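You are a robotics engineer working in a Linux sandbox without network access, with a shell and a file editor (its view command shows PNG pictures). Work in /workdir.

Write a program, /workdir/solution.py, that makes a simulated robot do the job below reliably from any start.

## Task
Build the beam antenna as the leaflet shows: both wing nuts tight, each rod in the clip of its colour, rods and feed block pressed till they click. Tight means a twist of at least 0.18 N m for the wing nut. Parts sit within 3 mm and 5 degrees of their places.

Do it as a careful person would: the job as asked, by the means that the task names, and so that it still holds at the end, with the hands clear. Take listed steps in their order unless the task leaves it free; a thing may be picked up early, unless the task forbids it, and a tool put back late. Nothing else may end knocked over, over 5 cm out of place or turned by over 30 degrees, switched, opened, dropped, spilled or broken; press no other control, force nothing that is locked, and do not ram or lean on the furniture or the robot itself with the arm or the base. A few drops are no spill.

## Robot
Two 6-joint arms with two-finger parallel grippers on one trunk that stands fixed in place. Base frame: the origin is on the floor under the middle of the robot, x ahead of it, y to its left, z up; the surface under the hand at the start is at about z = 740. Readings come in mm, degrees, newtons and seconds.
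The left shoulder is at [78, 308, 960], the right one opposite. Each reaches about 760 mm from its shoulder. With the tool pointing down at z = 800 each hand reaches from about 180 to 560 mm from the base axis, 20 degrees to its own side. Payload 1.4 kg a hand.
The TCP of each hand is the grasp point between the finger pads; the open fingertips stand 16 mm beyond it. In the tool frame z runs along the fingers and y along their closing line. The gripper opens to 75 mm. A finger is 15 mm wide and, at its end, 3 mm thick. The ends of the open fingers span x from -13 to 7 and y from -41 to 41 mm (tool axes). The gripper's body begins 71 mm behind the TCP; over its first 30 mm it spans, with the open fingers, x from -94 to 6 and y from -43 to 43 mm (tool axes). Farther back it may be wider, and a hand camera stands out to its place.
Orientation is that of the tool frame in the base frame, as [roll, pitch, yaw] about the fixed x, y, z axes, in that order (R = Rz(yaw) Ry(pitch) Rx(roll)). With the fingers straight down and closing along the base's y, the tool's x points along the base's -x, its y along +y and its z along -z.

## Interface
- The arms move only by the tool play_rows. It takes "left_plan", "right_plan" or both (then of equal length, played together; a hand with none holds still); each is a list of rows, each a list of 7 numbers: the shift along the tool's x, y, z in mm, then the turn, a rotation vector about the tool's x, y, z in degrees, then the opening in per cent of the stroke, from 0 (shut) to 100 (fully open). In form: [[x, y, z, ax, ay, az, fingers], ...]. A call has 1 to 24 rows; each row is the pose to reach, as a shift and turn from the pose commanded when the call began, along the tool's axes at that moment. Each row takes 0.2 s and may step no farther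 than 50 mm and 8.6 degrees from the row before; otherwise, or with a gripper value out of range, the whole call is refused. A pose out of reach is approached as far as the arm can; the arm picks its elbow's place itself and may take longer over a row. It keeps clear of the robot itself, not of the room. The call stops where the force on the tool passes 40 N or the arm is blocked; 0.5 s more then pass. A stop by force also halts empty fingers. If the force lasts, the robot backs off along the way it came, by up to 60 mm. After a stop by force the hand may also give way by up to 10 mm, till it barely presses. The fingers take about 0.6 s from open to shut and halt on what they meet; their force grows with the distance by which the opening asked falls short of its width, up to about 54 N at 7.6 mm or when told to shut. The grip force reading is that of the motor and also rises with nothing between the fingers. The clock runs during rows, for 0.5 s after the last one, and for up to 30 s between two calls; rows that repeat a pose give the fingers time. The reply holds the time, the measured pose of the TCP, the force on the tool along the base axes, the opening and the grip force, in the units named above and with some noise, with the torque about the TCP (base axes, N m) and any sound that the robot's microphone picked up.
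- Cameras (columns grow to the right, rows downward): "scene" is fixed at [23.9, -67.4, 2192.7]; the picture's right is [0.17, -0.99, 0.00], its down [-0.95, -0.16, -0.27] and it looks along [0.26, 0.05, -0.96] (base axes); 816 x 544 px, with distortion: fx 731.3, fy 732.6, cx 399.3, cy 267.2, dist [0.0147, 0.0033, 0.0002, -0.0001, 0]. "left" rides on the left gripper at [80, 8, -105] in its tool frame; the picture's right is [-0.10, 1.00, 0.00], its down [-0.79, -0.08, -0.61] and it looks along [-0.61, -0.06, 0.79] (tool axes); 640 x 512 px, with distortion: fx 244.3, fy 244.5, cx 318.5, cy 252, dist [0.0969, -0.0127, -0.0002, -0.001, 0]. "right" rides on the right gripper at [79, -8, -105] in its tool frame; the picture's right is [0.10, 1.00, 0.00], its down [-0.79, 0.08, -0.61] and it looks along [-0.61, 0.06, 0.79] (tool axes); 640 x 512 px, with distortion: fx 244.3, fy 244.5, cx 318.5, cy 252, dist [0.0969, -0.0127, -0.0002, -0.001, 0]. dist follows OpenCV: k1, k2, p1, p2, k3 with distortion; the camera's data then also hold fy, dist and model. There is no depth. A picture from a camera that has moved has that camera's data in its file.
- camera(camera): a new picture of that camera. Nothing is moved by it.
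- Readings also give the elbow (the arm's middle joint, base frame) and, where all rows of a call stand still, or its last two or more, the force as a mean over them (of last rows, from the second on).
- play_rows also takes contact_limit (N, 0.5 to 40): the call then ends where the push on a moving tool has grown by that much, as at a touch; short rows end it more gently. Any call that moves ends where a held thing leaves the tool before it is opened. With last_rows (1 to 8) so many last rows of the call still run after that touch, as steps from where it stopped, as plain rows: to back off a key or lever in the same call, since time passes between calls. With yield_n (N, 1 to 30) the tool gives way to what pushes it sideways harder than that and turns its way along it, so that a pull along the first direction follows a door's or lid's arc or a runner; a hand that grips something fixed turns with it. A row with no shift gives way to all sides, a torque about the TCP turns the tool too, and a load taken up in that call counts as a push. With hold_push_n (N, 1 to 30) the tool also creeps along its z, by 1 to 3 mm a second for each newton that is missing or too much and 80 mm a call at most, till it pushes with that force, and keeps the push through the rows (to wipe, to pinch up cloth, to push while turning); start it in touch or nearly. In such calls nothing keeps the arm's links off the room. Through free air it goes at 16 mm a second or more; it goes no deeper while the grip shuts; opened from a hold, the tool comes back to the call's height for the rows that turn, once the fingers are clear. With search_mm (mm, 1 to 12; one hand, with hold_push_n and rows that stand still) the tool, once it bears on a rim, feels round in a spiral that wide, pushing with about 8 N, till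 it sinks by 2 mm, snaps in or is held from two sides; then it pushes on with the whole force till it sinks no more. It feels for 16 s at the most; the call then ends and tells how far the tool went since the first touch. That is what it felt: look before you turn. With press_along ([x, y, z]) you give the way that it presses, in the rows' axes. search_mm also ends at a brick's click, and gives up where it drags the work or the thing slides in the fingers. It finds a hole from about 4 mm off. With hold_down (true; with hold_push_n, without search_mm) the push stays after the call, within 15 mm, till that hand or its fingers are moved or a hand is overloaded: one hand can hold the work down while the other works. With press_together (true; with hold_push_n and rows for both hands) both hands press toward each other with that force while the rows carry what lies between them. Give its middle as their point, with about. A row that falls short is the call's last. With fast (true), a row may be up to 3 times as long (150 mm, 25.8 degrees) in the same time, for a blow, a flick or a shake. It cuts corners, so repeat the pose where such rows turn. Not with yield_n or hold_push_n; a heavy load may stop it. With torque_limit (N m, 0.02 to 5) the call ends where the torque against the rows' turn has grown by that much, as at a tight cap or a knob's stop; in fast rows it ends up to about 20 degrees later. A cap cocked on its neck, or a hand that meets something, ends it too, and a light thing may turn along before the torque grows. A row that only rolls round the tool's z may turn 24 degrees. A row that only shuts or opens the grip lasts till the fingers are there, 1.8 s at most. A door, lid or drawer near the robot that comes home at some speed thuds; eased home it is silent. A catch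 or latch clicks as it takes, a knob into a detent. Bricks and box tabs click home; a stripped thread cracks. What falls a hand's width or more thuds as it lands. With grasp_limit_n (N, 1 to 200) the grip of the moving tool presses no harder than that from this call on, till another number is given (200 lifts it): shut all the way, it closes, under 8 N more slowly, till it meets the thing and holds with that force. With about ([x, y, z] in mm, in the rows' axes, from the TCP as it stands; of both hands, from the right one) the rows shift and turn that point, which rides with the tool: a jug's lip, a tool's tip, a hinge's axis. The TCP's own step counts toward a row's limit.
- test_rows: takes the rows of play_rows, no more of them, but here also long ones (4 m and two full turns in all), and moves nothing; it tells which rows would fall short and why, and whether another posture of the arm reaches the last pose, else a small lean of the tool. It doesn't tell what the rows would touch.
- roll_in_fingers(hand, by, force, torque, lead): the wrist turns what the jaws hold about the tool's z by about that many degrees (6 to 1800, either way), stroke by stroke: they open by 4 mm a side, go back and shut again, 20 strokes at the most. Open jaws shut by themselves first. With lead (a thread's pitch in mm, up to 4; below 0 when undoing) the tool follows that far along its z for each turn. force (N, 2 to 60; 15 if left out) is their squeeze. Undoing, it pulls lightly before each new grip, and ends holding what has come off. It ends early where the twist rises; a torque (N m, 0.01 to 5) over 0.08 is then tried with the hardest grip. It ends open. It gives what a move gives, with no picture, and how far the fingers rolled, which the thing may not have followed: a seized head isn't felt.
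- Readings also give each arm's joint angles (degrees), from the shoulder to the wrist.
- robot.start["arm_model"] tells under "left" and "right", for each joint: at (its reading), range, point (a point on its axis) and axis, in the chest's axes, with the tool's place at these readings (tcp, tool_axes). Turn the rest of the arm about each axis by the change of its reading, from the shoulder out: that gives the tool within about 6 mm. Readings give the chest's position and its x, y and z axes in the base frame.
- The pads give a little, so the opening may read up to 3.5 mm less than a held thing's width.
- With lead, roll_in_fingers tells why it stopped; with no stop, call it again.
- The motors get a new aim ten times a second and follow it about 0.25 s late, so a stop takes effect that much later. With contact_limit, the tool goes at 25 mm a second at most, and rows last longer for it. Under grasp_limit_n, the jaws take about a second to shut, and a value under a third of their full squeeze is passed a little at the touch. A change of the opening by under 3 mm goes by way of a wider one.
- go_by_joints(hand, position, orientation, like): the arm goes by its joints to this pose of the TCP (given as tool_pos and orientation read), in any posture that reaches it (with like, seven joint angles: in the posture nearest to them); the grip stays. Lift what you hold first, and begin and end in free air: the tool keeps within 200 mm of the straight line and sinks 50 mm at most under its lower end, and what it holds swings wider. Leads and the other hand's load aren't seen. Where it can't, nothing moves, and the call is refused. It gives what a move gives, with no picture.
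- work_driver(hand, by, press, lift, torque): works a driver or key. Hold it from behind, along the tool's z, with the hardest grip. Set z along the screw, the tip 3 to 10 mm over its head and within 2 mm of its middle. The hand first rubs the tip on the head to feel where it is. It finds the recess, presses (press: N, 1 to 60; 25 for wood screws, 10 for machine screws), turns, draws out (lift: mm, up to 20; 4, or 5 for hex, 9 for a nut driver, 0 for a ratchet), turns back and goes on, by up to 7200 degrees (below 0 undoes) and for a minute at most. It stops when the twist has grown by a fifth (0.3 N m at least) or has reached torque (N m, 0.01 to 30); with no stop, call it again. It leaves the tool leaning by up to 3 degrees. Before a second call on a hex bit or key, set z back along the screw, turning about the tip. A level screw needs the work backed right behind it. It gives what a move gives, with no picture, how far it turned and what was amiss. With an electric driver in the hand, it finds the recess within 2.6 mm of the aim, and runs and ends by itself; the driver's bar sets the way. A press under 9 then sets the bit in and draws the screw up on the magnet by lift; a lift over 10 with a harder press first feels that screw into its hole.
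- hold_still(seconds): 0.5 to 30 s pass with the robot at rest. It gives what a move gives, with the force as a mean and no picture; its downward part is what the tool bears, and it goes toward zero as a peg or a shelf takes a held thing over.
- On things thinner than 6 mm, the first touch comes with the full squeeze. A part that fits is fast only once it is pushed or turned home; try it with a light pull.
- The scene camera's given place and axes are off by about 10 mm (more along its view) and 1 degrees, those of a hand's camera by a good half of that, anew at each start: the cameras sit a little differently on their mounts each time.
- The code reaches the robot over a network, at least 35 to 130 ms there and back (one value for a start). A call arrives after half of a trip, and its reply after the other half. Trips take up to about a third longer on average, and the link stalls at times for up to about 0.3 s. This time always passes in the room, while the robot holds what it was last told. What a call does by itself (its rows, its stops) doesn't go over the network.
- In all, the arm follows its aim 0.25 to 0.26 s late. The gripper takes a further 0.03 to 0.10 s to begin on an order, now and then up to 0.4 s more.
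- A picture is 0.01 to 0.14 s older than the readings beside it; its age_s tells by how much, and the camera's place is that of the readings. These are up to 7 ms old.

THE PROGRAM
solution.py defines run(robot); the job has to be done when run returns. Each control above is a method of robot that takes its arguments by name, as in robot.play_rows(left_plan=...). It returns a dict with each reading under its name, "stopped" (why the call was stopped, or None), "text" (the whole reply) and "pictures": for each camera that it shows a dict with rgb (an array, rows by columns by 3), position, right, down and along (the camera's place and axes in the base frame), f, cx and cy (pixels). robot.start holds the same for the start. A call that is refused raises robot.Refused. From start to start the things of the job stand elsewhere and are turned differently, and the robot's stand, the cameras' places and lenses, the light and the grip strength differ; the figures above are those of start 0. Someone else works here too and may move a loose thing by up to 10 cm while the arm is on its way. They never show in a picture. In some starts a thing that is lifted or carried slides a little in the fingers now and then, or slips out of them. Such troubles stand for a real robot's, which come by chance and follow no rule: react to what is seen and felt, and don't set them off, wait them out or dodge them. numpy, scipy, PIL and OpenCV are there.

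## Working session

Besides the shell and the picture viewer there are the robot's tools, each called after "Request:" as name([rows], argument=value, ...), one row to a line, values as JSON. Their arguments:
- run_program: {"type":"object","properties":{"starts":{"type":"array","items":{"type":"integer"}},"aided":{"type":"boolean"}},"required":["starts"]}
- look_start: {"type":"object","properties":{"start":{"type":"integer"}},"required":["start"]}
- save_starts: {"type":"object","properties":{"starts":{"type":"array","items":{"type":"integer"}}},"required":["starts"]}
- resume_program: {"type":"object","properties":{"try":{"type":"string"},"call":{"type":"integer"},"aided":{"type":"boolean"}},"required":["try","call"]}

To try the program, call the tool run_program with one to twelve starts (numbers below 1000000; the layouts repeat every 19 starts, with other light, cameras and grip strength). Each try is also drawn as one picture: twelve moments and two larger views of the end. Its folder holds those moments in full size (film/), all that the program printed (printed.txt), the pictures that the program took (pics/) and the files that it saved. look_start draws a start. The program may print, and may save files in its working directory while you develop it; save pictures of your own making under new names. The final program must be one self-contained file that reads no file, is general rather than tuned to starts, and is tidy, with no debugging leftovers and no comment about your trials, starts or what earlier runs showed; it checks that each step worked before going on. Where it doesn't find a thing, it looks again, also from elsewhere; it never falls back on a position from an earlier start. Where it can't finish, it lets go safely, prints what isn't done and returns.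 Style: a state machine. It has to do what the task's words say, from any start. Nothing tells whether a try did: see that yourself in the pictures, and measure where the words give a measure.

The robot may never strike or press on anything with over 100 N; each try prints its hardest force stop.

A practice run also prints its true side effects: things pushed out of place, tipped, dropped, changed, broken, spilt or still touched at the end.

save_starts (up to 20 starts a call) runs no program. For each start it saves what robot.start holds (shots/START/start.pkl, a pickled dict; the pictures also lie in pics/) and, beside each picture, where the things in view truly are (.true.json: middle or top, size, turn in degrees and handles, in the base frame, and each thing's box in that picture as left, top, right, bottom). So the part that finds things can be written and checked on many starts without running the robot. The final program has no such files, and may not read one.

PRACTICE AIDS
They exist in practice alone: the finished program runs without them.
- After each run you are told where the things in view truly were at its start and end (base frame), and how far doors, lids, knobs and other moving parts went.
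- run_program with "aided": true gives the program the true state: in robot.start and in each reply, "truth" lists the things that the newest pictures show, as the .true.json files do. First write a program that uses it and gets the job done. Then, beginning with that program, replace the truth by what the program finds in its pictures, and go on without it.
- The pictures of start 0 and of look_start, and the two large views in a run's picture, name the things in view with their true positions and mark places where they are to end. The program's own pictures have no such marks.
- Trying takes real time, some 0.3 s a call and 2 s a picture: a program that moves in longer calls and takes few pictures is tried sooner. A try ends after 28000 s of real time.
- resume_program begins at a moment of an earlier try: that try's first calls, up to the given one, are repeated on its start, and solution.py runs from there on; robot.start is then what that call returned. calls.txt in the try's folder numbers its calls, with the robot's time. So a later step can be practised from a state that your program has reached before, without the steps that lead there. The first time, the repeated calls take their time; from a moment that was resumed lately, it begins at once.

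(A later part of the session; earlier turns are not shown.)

```bash
cd /workdir; cat src/a_geometry.py src/b_shapes.py src/d_things.py
```

```text
"""Builds the beam antenna of the leaflet with a two-armed robot.

Lengths are in mm and angles in degrees; a pose is a 4 x 4 matrix in the base frame.
"""
import dataclasses
import functools
import itertools

import cv2
import numpy as np
from scipy.spatial import ConvexHull, cKDTree
from scipy.spatial.transform import Rotation

cv2.setNumThreads(1)

# ---------------------------------------------------------------------------- poses

X, Y, Z = np.eye(3)
DOWN = np.diag([-1.0, 1, -1, 1])


def unit(v):
    return v / np.maximum(np.linalg.norm(v, axis=-1, keepdims=True), 1e-9)


def norm(v):
    return float(np.linalg.norm(v))


def cross(a, b):
    return a[..., [1, 2, 0]] * b[..., [2, 0, 1]] - a[..., [2, 0, 1]] * b[..., [1, 2, 0]]


def turn(vector, about=None):
    """The turn by a rotation vector, about the origin or a point."""
    T = np.eye(4)
    T[:3, :3] = cv2.Rodrigues(np.radians(np.array(vector, float)))[0]
    if about is not None:
        T[:3, 3] = about - T[:3, :3] @ about
    return T


def shift(*v):
    T = np.eye(4)
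    T[:3, 3] = v if len(v) == 3 else v[0]
    return T


def frame(x, z, origin=(0, 0, 0)):
    """The pose with this z axis and an x axis as near to x as it can be."""
    z = unit(np.array(z, float))
    y = unit(cross(z, np.array(x, float)))
    T = shift(origin)
    T[:3, :3] = np.column_stack([cross(y, z), y, z])
    return T


def inverse(T):
    out = np.eye(4)
    out[:3, :3] = T[:3, :3].T
    out[:3, 3] = -T[:3, :3].T @ T[:3, 3]
    return out


def carry(T, points):
    return np.asarray(points, float) @ T[:3, :3].T + T[:3, 3]


def rotvec(T):
    return np.degrees(Rotation.from_matrix(T[:3, :3]).as_rotvec())


def angle(a, b):
    return float(np.degrees(np.arccos(np.clip(unit(a) @ unit(b), -1, 1))))


def heading(v):
    return float(np.degrees(np.arctan2(v[1], v[0])))


def difference(A, B):
    """The shift and the turn (base axes) that take pose B to pose A."""
    return np.r_[A[:3, 3] - B[:3, 3], rotvec(A @ inverse(B))]


def nudge(T, step):
    """Pose T shifted and turned about its own origin: the reverse of difference."""
    return shift(step[:3]) @ turn(step[3:], T[:3, 3]) @ T


def blend(A, B, share):
    return nudge(A, share * difference(B, A))




def ease(share):
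    share = np.clip(share, 0, 1)
    return share * share * (3 - 2 * share)
# ---------------------------------------------------------------------------- shapes

SHARP, ROUND_LEFT, ROUND_RIGHT = range(3)


class Shape:
    """A rigid thing made of convex solids, with points sampled along its edges and over its surface."""

    def __init__(self, spacing=2.0):
        self.spacing = spacing
        self.rows, self.solids, self.corners, self.clouds = [], [], [], []

    def edge(self, a, b, n1, n2, radius=0.0, kind=SHARP, count=None):
        a, b = np.array(a, float), np.array(b, float)
        count = count or max(1, round(norm(b - a) / self.spacing))
        for share in (np.arange(count) + 0.5) / count:
            self.rows.append(np.r_[a + share * (b - a), unit(b - a), n1, n2, radius, kind])

    def solid(self, corners):
        corners = np.array(corners, float)
        planes = np.unique(ConvexHull(corners).equations.round(6), axis=0)
        self.solids.append(planes)
        self.corners.append(corners)
        if np.ptp(corners, axis=0).prod() < 1e6:
            ticks = [np.linspace(a, b, int((b - a) / 2.5) + 2) for a, b in zip(corners.min(0), corners.max(0))]
            grid = np.stack(np.meshgrid(*ticks), -1).reshape(-1, 3)
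            heights = grid @ planes[:, :3].T + planes[:, 3]
            height, nearest = heights.max(1), planes[heights.argmax(1), :3]
            self.clouds.append((grid - height[:, None] * nearest)[abs(height) < 1.1])

    def box(self, low, high, radius=0.0, edges=True, foot=True):
        span = np.array([low, high], float)
        inner = span + [[radius], [-radius]]
        for k in range(3 if edges else 0):
            i, j = (k + 1) % 3, (k + 2) % 3
            for si, sj in itertools.product((0, 1), repeat=2):
                ends = inner.copy()
                ends[:, i], ends[:, j] = inner[si, i], inner[sj, j]
                n1, n2 = np.eye(3)[i] * (2 * si - 1), np.eye(3)[j] * (2 * sj - 1)
                if foot or min(n1[2], n2[2]) >= 0:
                    self.edge(*ends, n1, n2, radius)
        self.solid(list(itertools.product(*((span + inner) / 2).T)))

    def socket(self, middle, outer, inner, low, high):
        """Four walls round an upright rectangular hole."""
        at = np.array([*middle, 0.0])
        for k, side in itertools.product((0, 1), (-1, 1)):
            out, along = np.eye(3)[k] * side, np.eye(3)[1 - k]
            for half, n in ((outer, out), (inner, -out)):
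                mid = at + out * half[k] + Z * high
                self.edge(mid - along * half[1 - k], mid + along * half[1 - k], n, Z)
            mid = at + out * outer[k] + Z * low
            self.edge(mid - along * outer[1 - k], mid + along * outer[1 - k], out, -Z)
            across = along * side * (1 - 2 * k)
            post = at + out * outer[k] + across * outer[1 - k]
            self.edge(post + Z * low, post + Z * high, out, across)
            self.solid([at + out * depth + along * outer[1 - k] * s + Z * z
                        for depth in (inner[k], outer[k]) for s in (-1, 1) for z in (low, high)])

    def circle(self, middle, axis, radius, hole=False):
        T = frame(X if abs(axis[0]) < 0.9 else Y, axis)
        count = max(10, round(2 * np.pi * radius / self.spacing))
        for t in np.arange(count) * 2 * np.pi / count:
            out = T[:3, :2] @ [np.cos(t), np.sin(t)]
            point, along = middle + radius * out, cross(axis, out)
            self.edge(point - along, point + along, -out if hole else out, axis, count=1)

    def cylinder(self, a, b, radius, rims=(True, True), count=None):
        a, b = np.array(a, float), np.array(b, float)
        axis = unit(b - a)
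        for kind in (ROUND_LEFT, ROUND_RIGHT):
            self.edge(a, b, axis, axis, radius, kind, count)
        for end, out, shown in zip((a, b), (-axis, axis), rims):
            if shown:
                self.circle(end, out, radius)
        T = frame(X if abs(axis[0]) < 0.9 else Y, axis)
        ring = [radius * T[:3, :2] @ [np.cos(t), np.sin(t)] for t in np.arange(8) * np.pi / 4]
        self.solid([end + r for end in (a, b) for r in ring])

    def plate(self, outline, half, shown):
        """A convex outline in the x-z plane, thick along y; shown lists the sides that are edges."""
        points = np.array([[x, 0, z] for x, z in outline], float)
        sides = [(points[i], points[(i + 1) % len(points)]) for i in range(len(points))]
        normals = [unit(cross(b - a, Y)) for a, b in sides]
        normals = [n * np.sign(n @ (a - points.mean(0))) for n, (a, _) in zip(normals, sides)]
        for i in shown:
            a, b = sides[i]
            for s in (-1, 1):
                self.edge(a + s * half * Y, b + s * half * Y, normals[i], s * Y)
            if (i + 1) % len(points) in shown:
                self.edge(b - half * Y, b + half * Y, normals[i], normals[(i + 1) % len(points)])
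        self.solid([p + s * half * Y for p in points for s in (-1, 1)])

    def add(self, other, pose):
        back = pose[:3, :3].T
        self.rows += list(np.c_[carry(pose, other.point), other.along @ back, other.n1 @ back, other.n2 @ back,
                                other.radius, other.kind])
        self.solids += [np.c_[p[:, :3] @ back, p[:, 3] - p[:, :3] @ back @ pose[:3, 3]] for p in other.solids]
        self.corners += [carry(pose, corners) for corners in other.corners]
        self.clouds.append(carry(pose, other.cloud))

    def done(self):
        rows = np.array(self.rows)
        self.point, self.along, self.n1, self.n2 = (rows[:, i:i + 3] for i in (0, 3, 6, 9))
        self.radius, self.kind = rows[:, 12], rows[:, 13]
        self.planes = np.vstack(self.solids)
        self.first = np.cumsum([0] + [len(s) for s in self.solids[:-1]])
        self.hull, self.cloud = np.vstack(self.corners), np.vstack([np.zeros((0, 3)), *self.clouds])
        self.middle = (self.hull.min(0) + self.hull.max(0)) / 2
        return self

    def within(self, k):
        """Which surface points belong to this one of the solids."""
        return (self.cloud @ self.solids[k][:, :3].T + self.solids[k][:, 3]).max(1) < 0.5

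    def outline(self, eye):
        """Where the edge samples show from the eye, and which of them make an edge in its picture."""
        sight = self.point - eye
        front1, front2 = (sight * self.n1).sum(1) < 0, (sight * self.n2).sum(1) < 0
        aside, out = unit(cross(self.along, sight)), unit(self.n1 + self.n2)
        curved = self.kind >= ROUND_LEFT
        side = np.where(curved, np.where(self.kind == ROUND_LEFT, 1, -1), np.sign((aside * out).sum(1)))
        rim = curved | (front1 != front2)
        points = self.point + self.radius[:, None] * np.where(rim[:, None], aside * side[:, None], out)
        return points, rim | (front1 & (self.radius < 1))

    def hides(self, eye, points, depth=0.35):
        """Which points lie behind or inside this shape, seen from the eye."""
        normals = self.planes[:, :3].astype(np.float32)
        start = (normals @ eye + self.planes[:, 3] + depth).astype(np.float32)
        rate = (points - eye).astype(np.float32) @ normals.T
        rate[np.abs(rate) < 1e-6] = 1e-6
        meet = -start / rate
        enter = np.maximum.reduceat(np.where(rate < 0, meet, 0), self.first, axis=1)
        leave = np.minimum.reduceat(np.where(rate > 0, meet, 1), self.first, axis=1)
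        return (enter < leave).any(1)


def thinned(points, spacing):
    """The means of the points in each cell of a grid."""
    cells = np.unique(np.floor(points / spacing).astype(int), axis=0, return_inverse=True)[1].ravel()
    return np.column_stack([np.bincount(cells, column) for column in points.T]) / np.bincount(cells)[:, None]


def joined(items):
    """One shape made of several, each with its pose."""
    whole = Shape()
    for shape, pose in items:
        whole.add(shape, pose)
    return whole.done()


# ---------------------------------------------------------------------------- the kit and the hand

TABLE, MAT, BOOM_TOP, CLIP_TOP, STUD_TOP = 740.0, 752.0, 785.7, 794.0, 797.2
MAT_LOW, MAT_HIGH = np.array([-195.0, -430.0]), np.array([145.0, 430.0])
STUDS = (218.0, 160.0)
CLIPS = {"black": 116, "white": 64, "brown": 22, "red": -22, "orange": -68, "yellow": -116, "green": -166, "blue": -218}
LENGTHS = {"black": 176, "white": 164, "brown": 154, "red": 150, "orange": 146, "yellow": 142, "green": 138,
           "blue": 134}
HOLDERS = list(itertools.product((-130, -60, 10, 80), (-338, 338)))
STROKE = 75.0


def board_shape():
    """The work board with its cradle, holders, rails and pegs."""
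    shape = Shape(2.5)
    for side in (-1, 1):
        for y in (189, 0, -191):
            shape.box((side * 16.3 - 5.4, y - 9, MAT), (side * 16.3 + 5.4, y + 9, 777.5), 0.8)
        shape.box((-14.6, side * 240.45 - 3.05, MAT), (14.6, side * 240.45 + 3.05, 777.1), 0.8)
    for place in HOLDERS:
        shape.socket(place, (11.15, 12.1), (6.8, 7.8), MAT, 763.5)
    shape.socket((-143, -140), (11.2, 9.2), (6.8, 4.7), MAT, 763.6)
    for y in (158, 122):
        shape.box((-165, y - 5, MAT), (-121, y + 5, 765.3), 0.8)
    for y in (35, -40):
        shape.cylinder((-143, y, MAT), (-143, y, 759.8), 2.2, (False, True))
    shape.spacing = 8
    shape.box([*MAT_LOW, TABLE], [*MAT_HIGH, MAT], foot=False)
    return shape.done()


def boom_shape():
    shape = Shape(2.5)
    shape.box((-9.6, -234.3, 765.7), (9.6, 234.3, BOOM_TOP))
    for y in CLIPS.values():
        shape.socket((0, y), (10.15, 9.2), (7.05, 6.0), BOOM_TOP, 794.3)
        shape.box((-10.15, y - 9.2, 771.8), (10.15, y + 9.2, BOOM_TOP), edges=False)
        for side in (-1, 1):
            shape.edge((side * 10.15, y - 9.2, 771.8), (side * 10.15, y + 9.2, 771.8), side * X, -Z)
            for end in (-1, 1):
                corner = np.array([side * 10.15, y + end * 9.2, 0])
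                shape.edge(corner + 771.8 * Z, corner + BOOM_TOP * Z, side * X, end * Y)
    for y in STUDS:
        shape.cylinder((0, y, BOOM_TOP), (0, y, STUD_TOP), 2.6, (False, True))
    return shape.done()


def rod_shape(colour):
    """A rod along y, on its plug."""
    shape = Shape(1.5)
    shape.box((-10, -14, 8), (10, 14, 23.8), 1.2)
    shape.box((-5.9, -6.9, 0), (5.9, 6.9, 8.5))
    if colour == "white":
        shape.socket((0, 0), (6.9, 8.95), (5.2, 7.2), 23.8, 31.8)
    shape.spacing = 3
    for side in (-1, 1):
        shape.cylinder((0, side * 14, 15.8), (0, side * LENGTHS[colour] / 2, 15.8), 3, (False, True))
    return shape.done()


def feed_shape():
    shape = Shape(1.5)
    shape.box((-10, -15, 7), (10, 15, 23), 1.5)
    shape.box((-4, -6, 0), (4, 6, 7.5))
    shape.cylinder((0, 0, 23), (0, 0, 30.6), 3.2, (False, True))
    return shape.done()


def nut_shape():
    """A wing nut with its wings along x."""
    shape = Shape(1.0)
    shape.cylinder((0, 0, 0), (0, 0, 9.1), 6)
    shape.circle(9.1 * Z, Z, 3, hole=True)
    shape.circle(0 * Z, -Z, 3, hole=True)
    wing = [(5, 1.45), (9.6, 4.05), (15.9, 11.3), (15.6, 19.1), (10.8, 19.7), (5, 9.05)]
    for side in (-1, 1):
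        shape.plate([(side * x, z) for x, z in wing], 1.3, range(5))
    return shape.done()


def bracket_shape():
    """The mast bracket with its holes along x."""
    shape = Shape(2.0)
    shape.box((-42, -17.9, 0), (42, 17.9, 4.2))
    for x in (-29, 29):
        shape.circle(np.array([x, 0, 4.2]), Z, 3.7, hole=True)
        shape.circle(np.array([x, 0, 0]), -Z, 3.7, hole=True)
    shape.box((-7.3, -17, 2.5), (7.3, 17, 12), 1.5, foot=False)
    shape.spacing = 4
    for x in (-4.9, -3.3, -0.8, 0.8, 3.3, 4.9):
        shape.edge((x, -15, 12.3), (x, 15, 12.3), Z, Z)
    return shape.done()


# Cross-sections of a finger: z, front and back x, and inner and outer y from its pad.
FINGER = [(16, 5.7, -3.8, 0, 2.75), (8, 6.2, -11.2, 0, 4.15), (-2, 6, -20.7, 0.3, 5.6), (-20, 7.3, -34.7, 1.1, 9.8),
          (-38, 6.5, -44, 2.4, 18.7), (-55, 6.5, -75, 3, 24.5), (-71, 6, -94, 3, 24.5)]


def finger_rings(opening, side):
    return [np.array([(x, side * (opening / 2 + y), z)
                      for x, y in ((front, outer), (front, inner), (back, inner), (back, inner + 2))])
            for z, front, back, inner, outer in FINGER]


@functools.lru_cache(maxsize=64)
def hand_shape(opening):
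    """The fingers and the gripper's body, in the tool frame."""
    shape = Shape(1.5)
    for side in (-1, 1):
        rings = finger_rings(opening, side)
        shape.edge(rings[0][0], rings[0][1], X, Z, count=2)
        shape.edge(rings[0][1], rings[0][2], -side * Y, Z)
        for k, (a, b) in enumerate(zip(rings, rings[1:])):
            if k < 4:
                shape.edge(a[0], b[0], X, unit(side * Y + 0.5 * Z - 0.3 * X))
                shape.edge(a[1], b[1], X, -side * Y)
                shape.edge(a[2], b[2], -X, -side * Y)
            shape.solid(np.vstack([a, b]))
    shape.box((-94, -50, -105), (8, 50, -54), edges=False)
    shape.box((-80, -38, -170), (-5, 38, -100), edges=False)
    return shape.done()


@functools.lru_cache(maxsize=64)
def hand_balls(opening):
    """Balls (x, y, z, radius) that cover the hand, with more to spare the farther they are from the fingertips."""
    balls, table = [], np.array(FINGER, float)[::-1]
    for z in (14.7, 12, 9, 5.5, 1.5, -3, -8.5, -15, -23, -32, -42, -53, -65):
        front, back, inner, outer = (np.interp(z, table[:, 0], column) for column in table[:, 1:].T)
        for share in np.linspace(0, 1, int((front - back) / (3 + 0.11 * (16 - z))) + 1):
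            half = np.interp(share, (0, 1), ((outer - inner) / 2, 1.2))
            x = np.interp(share, (0, 1), (front - (outer - inner) / 2, back + 1.2))
            balls += [(x, side * (opening / 2 + inner + half), z, half + 0.05 * (16 - z)) for side in (-1, 1)]
    balls += [(x, y, -80, 14) for x in (-85, -65, -45, -25, -3) for y in (-38, -19, 0, 19, 38)]
    balls += [(0, y, -62, 12) for y in (-40, -20, 0, 20, 40)]
    balls += [(x, y, -110, 26) for x in (-72, -40, -10) for y in (-25, 25)]
    balls += [(80, y, -105, 29) for y in (-8, 8)] + [(40, 0, -120, 30)] + [(-44, 0, z, 48) for z in (-150, -190, -230)]
    return np.array(balls)


BOARD, BOOM = board_shape(), boom_shape()
FIXTURE = joined([(BOARD, np.eye(4)), (BOOM, np.eye(4))])
SHAPES = {**{colour: rod_shape(colour) for colour in CLIPS}, "feed": feed_shape(), "nut": nut_shape(),
          "bracket": bracket_shape()}
```

```bash
cd /workdir; cat src/c_views.py src/e_chain.py
```

```text
# ---------------------------------------------------------------------------- pictures


def grown(mask, by):
    return cv2.dilate(mask.astype(np.uint8), np.ones((2 * by + 1,) * 2, np.uint8)) > 0


class View:
    """One picture with its lens and the best known pose of its camera."""

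    def __init__(self, picture):
        self.rgb = np.ascontiguousarray(picture["rgb"], np.uint8)
        self.lens = np.array([[picture["f"], 0, picture["cx"]],
                              [0, picture.get("fy", picture["f"]), picture["cy"]], [0, 0, 1]])
        self.dist = np.array(picture.get("dist", [0] * 5), float)
        self.pose = frame(picture["right"], picture["along"], picture["position"])
        self.blind = np.zeros(self.rgb.shape[:2], bool)
        self.smooth = self.odd = None

    def tones(self):
        if self.smooth is None:
            self.smooth = cv2.GaussianBlur(self.rgb.astype(np.float32), (0, 0), 0.6)
        return self.smooth

    def pixels(self, points):
        local = (points - self.pose[:3, 3]) @ self.pose[:3, :3]
        depth = np.maximum(local[..., 2], 1e-3)
        x, y = local[..., 0] / depth, local[..., 1] / depth
        k1, k2, p1, p2, k3 = self.dist
        r2 = np.minimum(x * x + y * y, 3.0)
        scale = 1 + r2 * (k1 + r2 * (k2 + r2 * k3))
        u = x * scale + p2 * r2 + 2 * x * np.clip(p1 * y + p2 * x, -0.01, 0.01)
        v = y * scale + p1 * r2 + 2 * y * np.clip(p1 * y + p2 * x, -0.01, 0.01)
        return np.clip(np.stack([u, v], -1) * self.lens[[0, 1], [0, 1]] + self.lens[:2, 2], -9000, 9000)

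    def rays(self, pixels):
        flat = cv2.undistortPoints(np.array(pixels, float).reshape(-1, 1, 2), self.lens, self.dist)[:, 0]
        return unit(np.c_[flat, np.ones(len(flat))]) @ self.pose[:3, :3].T

    def on_level(self, pixels, z):
        rays = self.rays(pixels)
        return self.pose[:3, 3] + rays * ((z - self.pose[2, 3]) / np.minimum(rays[:, 2:], -1e-3))

    def shows(self, pixels, margin=3):
        high, wide = self.blind.shape
        u, v = np.rint(pixels).astype(int).T
        inside = (u >= margin) & (u < wide - margin) & (v >= margin) & (v < high - margin)
        return inside & ~self.blind[v.clip(0, high - 1), u.clip(0, wide - 1)]

    def sample(self, image, pixels):
        grid = pixels.astype(np.float32).reshape(len(pixels), -1, 2)
        values = cv2.remap(image, grid, None, cv2.INTER_LINEAR, borderMode=cv2.BORDER_REPLICATE)
        return values.reshape(*pixels.shape[:-1], -1)

    def covered(self, things, margin):
        """The pixels that these shapes cover, the mat aside."""
        mask = np.zeros(self.blind.shape, np.uint8)
        for shape, pose in things:
            for corners in shape.corners:
                points = carry(pose, corners)
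                if np.ptp(corners, axis=0).prod() < 2e6 and (points[:, 2] < self.pose[2, 3]).any():
                    cv2.fillConvexPoly(mask, cv2.convexHull(np.rint(self.pixels(points)).astype(np.int32)), 1)
        return grown(mask, margin)

    def visible(self, shape, pose, others=(), most=None):
        """The indices of a shape's edge samples that this picture should show."""
        eye = carry(inverse(pose), self.pose[:3, 3])
        local, facing = shape.outline(eye)
        points = carry(pose, local)
        index = np.flatnonzero(facing & self.shows(self.pixels(points)))
        if most and len(index) > most:
            nearness = np.cumsum(1 / np.linalg.norm(local[index] - eye, axis=1) ** 2)
            index = index[np.unique(np.searchsorted(nearness, np.linspace(0, nearness[-1], most, endpoint=False)))]
        for other, place in ((shape, pose), *others):
            if len(index):
                back = inverse(place)
                index = index[~other.hides(carry(back, self.pose[:3, 3]), carry(back, points[index]))]
        return index

    def edges(self, shape, pose, index, reach):
        """Looks across these edge samples for steps in the picture.

        Gives their points, the pixels that each moves across its edge per mm, and the offsets and
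        strengths of the steps nearby.
        """
        points = carry(pose, shape.outline(carry(inverse(pose), self.pose[:3, 3]))[0][index])
        pixel = self.pixels(points)
        slopes = (self.pixels(points[:, None] + 0.1 * np.eye(3)) - pixel[:, None]) / 0.1
        along = unit(np.einsum("nk,nki->ni", shape.along[index] @ pose[:3, :3].T, slopes))
        across = along[:, ::-1] * [1, -1]
        steps = np.arange(-reach - 1, reach + 1.1, 0.5)
        grid = (pixel[:, None, None] + steps[:, None, None] * across[:, None, None]
                + np.array([-1.0, 0, 1])[:, None] * along[:, None, None])
        profile = self.sample(self.tones(), grid).mean(2)
        change = profile[:, 2:] - profile[:, :-2]
        grey = change.mean(2)
        size = np.sqrt(grey ** 2 + 3 * ((change - grey[..., None]) ** 2).sum(2))
        before, middle, after = size[:, :-2], size[:, 1:-1], size[:, 2:]
        peak = (middle >= before) & (middle > after)
        offset = steps[2:-2] + 0.25 * (after - before) / np.maximum(2 * middle - before - after, 1e-6)
        contrast = middle / (profile[:, 2:-2].mean(2) + 30)
        strength = np.where(peak, contrast ** 3 / (contrast ** 3 + 0.055 ** 3), 0)
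        best = np.argsort(-strength * np.exp(-0.5 * (steps[2:-2] / reach) ** 2), axis=1)[:, :4]
        pick = lambda a: np.take_along_axis(a, best, 1)
        return points, np.einsum("nki,ni->nk", slopes, across), pick(offset).clip(-99, 99), pick(strength)


def match(offsets, strengths, expected, spread):
    """The step that each edge sample most likely belongs to, and how far that can be trusted."""
    likely = strengths * np.exp(-0.5 * ((offsets - expected[:, None]) / spread) ** 2)
    total = likely.sum(1)
    return (likely * offsets).sum(1) / (total + 1e-9), total / (total + 0.25)


def best_start(J, offsets, strengths, mean, covariance):
    """The likely step that brings most edge samples onto steps in the pictures, by a random search."""
    random, root = np.random.default_rng(0), np.linalg.cholesky(covariance)
    tried, slopes = np.zeros((1, len(mean))), (J @ root).astype(np.float32)
    offsets, strengths = (offsets - (J @ mean)[:, None]).astype(np.float32), strengths.astype(np.float32)
    for scatter, count, spread in ((1, 300, 1.6), (0.4, 160, 1.2), (0.15, 100, 0.9)):
        tried = tried[np.arange(count) % len(tried)] + scatter * random.standard_normal((count, len(mean)))
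        expected = tried.astype(np.float32) @ slopes.T
        score = np.max([strength / (1 + ((offset - expected) / spread) ** 4)
                        for offset, strength in zip(offsets.T, strengths.T)], axis=0).mean(1)
        tried = tried[np.argsort(0.002 * (tried ** 2).sum(1) - score)[:8]]
    return mean + root @ tried[0]


def fit_together(shapes, poses, priors, views, covariance, pivot, reaches, others, most):
    """Moves shapes till their edges lie on those of the pictures.

    The covariance tells how far off the prior poses may be, each by a shift and a turn about the pivot.
    Gives the poses, for each shape how well each edge sample was found, and the information matrix of the match.
    """
    stiffness, count = np.linalg.inv(covariance), len(shapes)
    levers = [shift(carry(inverse(prior), pivot)) for prior in priors]
    for reach in reaches:
        rows = []
        for k, (shape, pose) in enumerate(zip(shapes, poses)):
            rest = [*others, *(item for j, item in enumerate(zip(shapes, poses)) if j != k)]
            for view in views:
                if len(index := view.visible(shape, pose, rest, most)):
                    points, slopes, offsets, strengths = view.edges(shape, pose, index, reach)
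                    J = np.zeros((len(index), count, 6))
                    J[:, k] = np.c_[slopes, np.radians(cross(points - (pose @ levers[k])[:3, 3], slopes))]
                    rows.append((J.reshape(len(index), -1), offsets, strengths, np.full(len(index), k)))
        if sum(len(row[0]) for row in rows) < 8:
            return poses, [np.zeros(1)] * count, np.zeros_like(stiffness)
        J, offsets, strengths, owner = (np.concatenate(column) for column in zip(*rows))
        away = np.concatenate([difference(pose @ lever, prior @ lever)
                               for pose, prior, lever in zip(poses, priors, levers)])
        step, widest = np.zeros(6 * count), reach / 2
        if count == 1 and reach == reaches[0] >= 10:
            step, widest = best_start(J, offsets, strengths, -away, covariance), 1.5
        for spread in np.geomspace(widest, max(0.6, 0.4 * widest), 6):
            target, trust = match(offsets, strengths, J @ step, spread)
            weight = trust / (1 + spread ** 2)
            information = J.T @ (J * weight[:, None])
            step = np.linalg.solve(information + stiffness, J.T @ (weight * target) - stiffness @ away)
        poses = [nudge(pose @ lever, part) @ inverse(lever)
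                 for pose, lever, part in zip(poses, levers, step.reshape(-1, 6))]
    found = (strengths * np.exp(-0.5 * ((offsets - (J @ step)[:, None]) / 0.8) ** 2)).max(1)
    return poses, [found[owner == k] for k in range(count)], information


def fit(shape, pose, views, doubt, reaches=(6, 3, 2), others=(), prior=None, most=None, pivot=None):
    """Fits one shape; doubt is a covariance or six standard deviations, about the pivot or the shape's middle.

    Gives the pose, the share of its edges that were found, and the information matrix.
    """
    prior = pose if prior is None else prior
    pivot = carry(prior, shape.middle) if pivot is None else pivot
    covariance = doubt if np.ndim(doubt) == 2 else np.diag(np.square(doubt))
    poses, found, information = fit_together([shape], [pose], [prior], views, covariance, pivot, reaches, others, most)
    return poses[0], float(found[0].sum() / (len(found[0]) + 10)), information


def lever_matrix(offset):
    """Takes a small shift and turn about one point to the same move about a point at this offset from it."""
    M = np.eye(6)
    M[:3, 3:] = np.radians(cross(np.eye(3), offset)).T
    return M


# ---------------------------------------------------------------------------- arm geometry


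def wrap(degrees):
    return (degrees + 180) % 360 - 180


class Chain:
    """The joints of one arm as its readings describe them, in the robot's base frame."""

    def __init__(self, model, chest):
        used = [i for i, (low, high) in enumerate(model["range"]) if high > low]
        self.used, self.at, self.limits = used, np.array(model["at"])[used], np.array(model["range"])[used]
        self.points, self.axes = np.array(model["point"])[used] + chest, unit(np.array(model["axis"])[used])
        self.home = frame(model["tool_axes"][0], model["tool_axes"][2], np.array(model["tcp"]) + chest)
        self.wrist = self.points[5] + self.axes[5] * ((self.points[4] - self.points[5]) @ self.axes[5])

    def forward(self, joints):
        """For rows of joint angles: the tool's poses, and each joint's axis and a point on it."""
        turns = np.radians(np.atleast_2d(joints) - self.at)
        T = np.tile(np.eye(4), (len(turns), 1, 1))
        axes, points = [], []
        for axis, point, t in zip(self.axes, self.points, turns.T):
            axes.append(T[:, :3, :3] @ axis)
            points.append(T[:, :3, :3] @ point + T[:, :3, 3])
            K = cross(np.eye(3), axis)
            step = np.tile(np.eye(4), (len(turns), 1, 1))
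            step[:, :3, :3] += np.sin(t)[:, None, None] * K + (1 - np.cos(t))[:, None, None] * (K @ K)
            step[:, :3, 3] = point - step[:, :3, :3] @ point
            T = T @ step
        return T @ self.home, np.stack(axes, 1), np.stack(points, 1)

    def solve(self, poses):
        """The elbow-up joint angles for rows of poses. Out of reach, the elbow's angle falls below its range."""
        def flat(v, radial):
            return (v * radial).sum(-1) + 1j * v[..., 2]

        normal, base = self.axes[1], self.points[0]
        ahead = cross(normal, Z)
        shoulder, elbow, hinge, wrist = (flat(p - base, ahead) for p in (*self.points[1:4], self.wrist))
        upper, fore, link, along = elbow - shoulder, hinge - elbow, wrist - hinge, self.home[:3, 2]
        goal = poses[:, :3, :3] @ carry(inverse(self.home), self.wrist) + poses[:, :3, 3] - base
        radial = unit(goal * [1, 1, 0])
        pitch = np.exp(1j * np.angle(flat(poses[:, :3, 2], radial) / flat(along, ahead)))
        span = flat(goal, radial) - link * pitch - shoulder
        cosine = (abs(span) ** 2 - abs(upper) ** 2 - abs(fore) ** 2) / (2 * abs(upper * fore))
        bend = np.angle(fore / upper) + np.arccos(cosine.clip(-1, 1))
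        lift = -np.angle(span / (upper + fore * np.exp(-1j * bend)))
        swing = np.angle((radial[:, 0] + 1j * radial[:, 1]) / (ahead[0] + 1j * ahead[1])) * self.axes[0, 2]
        lean = np.arcsin((poses[:, :3, 2] * cross(Z, radial)).sum(1).clip(-1, 1)) - np.arcsin(along @ normal)
        pin = flat(self.axes[4], ahead) * pitch
        pin = np.einsum("nij,ni->nj", poses[:, :3, :3], pin.real[:, None] * radial + pin.imag[:, None] * Z)
        roll = np.radians(heading(self.axes[4] @ self.home[:3, :3])) - np.arctan2(pin[:, 1], pin[:, 0])
        joints = wrap(self.at + np.degrees(np.column_stack([
            swing, lift, bend, -np.angle(pitch) - lift - bend, lean * np.sign(cross(self.axes[4], along) @ normal),
            roll * np.sign(self.axes[5] @ along)])))
        joints[:, 2] -= 200 * np.maximum(cosine - 1, 0)
        return joints

    def room(self, joints):
        """How many degrees each posture has left to its nearest limit or to a stretched elbow."""
        low, high = self.limits.T
        return np.minimum(joints - np.maximum(low, [-180, -180, 30, -180, 15, -180]),
                          np.minimum(high, [180, 180, 180, 180, 165, 180]) - joints).min(-1)

    def weights(self, joints):
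        """Roughly the torque that gravity puts on each joint, in N m."""
        tool, axes, points = self.forward(joints)
        hand = tool[:, :3, :3] @ [-44, 0, -120] + tool[:, :3, 3]
        torque = np.zeros((len(tool), 6))
        for weight, place, count in ((7.8, points[:, 2], 2), (8.8, points[:, 3], 3), (8.8, hand, 6)):
            torque[:, :count] += (axes * cross(place[:, None] - points, -weight * Z)).sum(2)[:, :count] / 1000
        return torque


def differences(A, B):
    turns = Rotation.from_matrix(A[:, :3, :3] @ B[:, :3, :3].transpose(0, 2, 1)).as_rotvec()
    return np.c_[A[:, :3, 3] - B[:, :3, 3], np.degrees(turns)]


class Calibration:
    """Where a hand and its camera truly are on the bench, learnt from the pictures.

    The unknowns, six each: the arm's stand; each joint's offset, sag, backlash and scale; the camera's mount.
    """

    DOUBT = np.r_[25, 25, 12, 1.2, 1.2, 2.5, [2] * 6, 0.1, 0.3, 0.3, 0.7, 0.7, 0.7, [0.06] * 6, [1] * 6,
                  5, 4, 6, 0.6, 0.6, 0.6]
    USUAL = np.r_[[0] * 18, -0.17, -0.03, -0.03, -0.03, -0.06, -0.03, [0] * 12]
    GRAIN = np.diag([0.15, 0.15, 0.15, 0.04, 0.04, 0.04]) ** 2

    def __init__(self, chain, stand, mount):
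        self.chain, self.given_stand, self.given_mount = chain, stand @ shift(chain.points[0]), mount
        self.values, self.covariance = self.USUAL.copy(), np.diag(self.DOUBT ** 2)
        self.sights, self.glances = [], []

    @property
    def stand(self):
        return nudge(self.given_stand, self.values[:6]) @ shift(-self.chain.points[0])

    @property
    def mount(self):
        return nudge(self.given_mount, self.values[30:])

    @property
    def usual_errors(self):
        return self.errors(np.array([0, 60, 80, 40, 90, 0.0]), 0)[0]

    def terms(self, joints, slack):
        joints = np.atleast_2d(joints)
        return np.stack([np.ones_like(joints), self.chain.weights(joints), np.clip(slack / 0.2, -1, 1) + 0 * joints,
                         (joints - [0, 40, 90, 40, 90, 0]) / 100], 1)

    def errors(self, joints, slack):
        return (self.terms(joints, slack) * self.values[6:30].reshape(4, 6)).sum(1)

    def tools(self, joints, slack=0.0):
        return self.stand @ self.chain.forward(joints + self.errors(joints, slack))[0]

    def joints(self, poses, slack=0.0):
        """The readings at which the tool truly has these poses."""
        true = self.chain.solve(inverse(self.stand) @ poses)
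        return true - self.errors(true - self.errors(true, slack), slack)

    def cameras(self, joints, slack):
        """The camera's poses, and how they change with the unknowns."""
        stand, terms = self.stand, self.terms(joints, slack)
        tool, axes, points = self.chain.forward(joints + (terms * self.values[6:30].reshape(4, 6)).sum(1))
        tool, axes, points = stand @ tool, axes @ stand[:3, :3].T, carry(stand, points)
        camera = tool @ self.mount
        eye = camera[:, None, :3, 3]
        J = np.zeros((len(camera), 36, 6))
        J[:, :6] = np.eye(6)
        J[:, 3:6, :3] = np.radians(cross(np.eye(3), eye - points[:, :1]))
        turns = np.concatenate([np.radians(cross(axes, eye - points)), axes], 2)
        J[:, 6:30] = (terms[..., None] * turns[:, None]).reshape(-1, 24, 6)
        J[:, 30:33, :3] = J[:, 33:, 3:] = tool[:, :3, :3].transpose(0, 2, 1)
        return camera, J.transpose(0, 2, 1)

    def expect(self, joints, slack):
        camera, J = self.cameras(joints, slack)
        return camera[0], J[0] @ self.covariance @ J[0].T + 6 * self.GRAIN

    def trust(self, information):
        return information @ np.linalg.inv(2 * np.eye(6) + self.GRAIN @ information)

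    def add_sight(self, joints, slack, camera, information):
        """A picture of the board put the camera at this pose on the bench."""
        self.sights.append((joints, slack, camera, self.trust(information)))
        self.update()

    def add_glance(self, mount, information):
        """A picture of the fingers put the camera at this pose in the tool frame."""
        self.glances.append((mount, self.trust(information) / (1 + len(self.glances) / 4)))
        self.update()

    def update(self):
        for _ in range(3):
            H = np.diag(1 / self.DOUBT ** 2)
            pull = H @ (self.USUAL - self.values)
            rows = [(difference(mount, self.mount), np.eye(36)[30:], W) for mount, W in self.glances]
            if self.sights:
                joints, slack, seen, trust = (np.array(part) for part in zip(*self.sights))
                camera, J = self.cameras(joints, slack)
                rows += zip(differences(seen, camera), J, trust)
            for off, J, W in rows:
                misfit = off @ np.linalg.solve(np.eye(6) + W @ J @ self.covariance @ J.T, W) @ off
                W = W / (1 + misfit / 25)
                H, pull = H + J.T @ W @ J, pull + J.T @ W @ off
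            covariance = np.linalg.inv(H)
            self.values = self.values + covariance @ pull
        self.covariance = covariance
```

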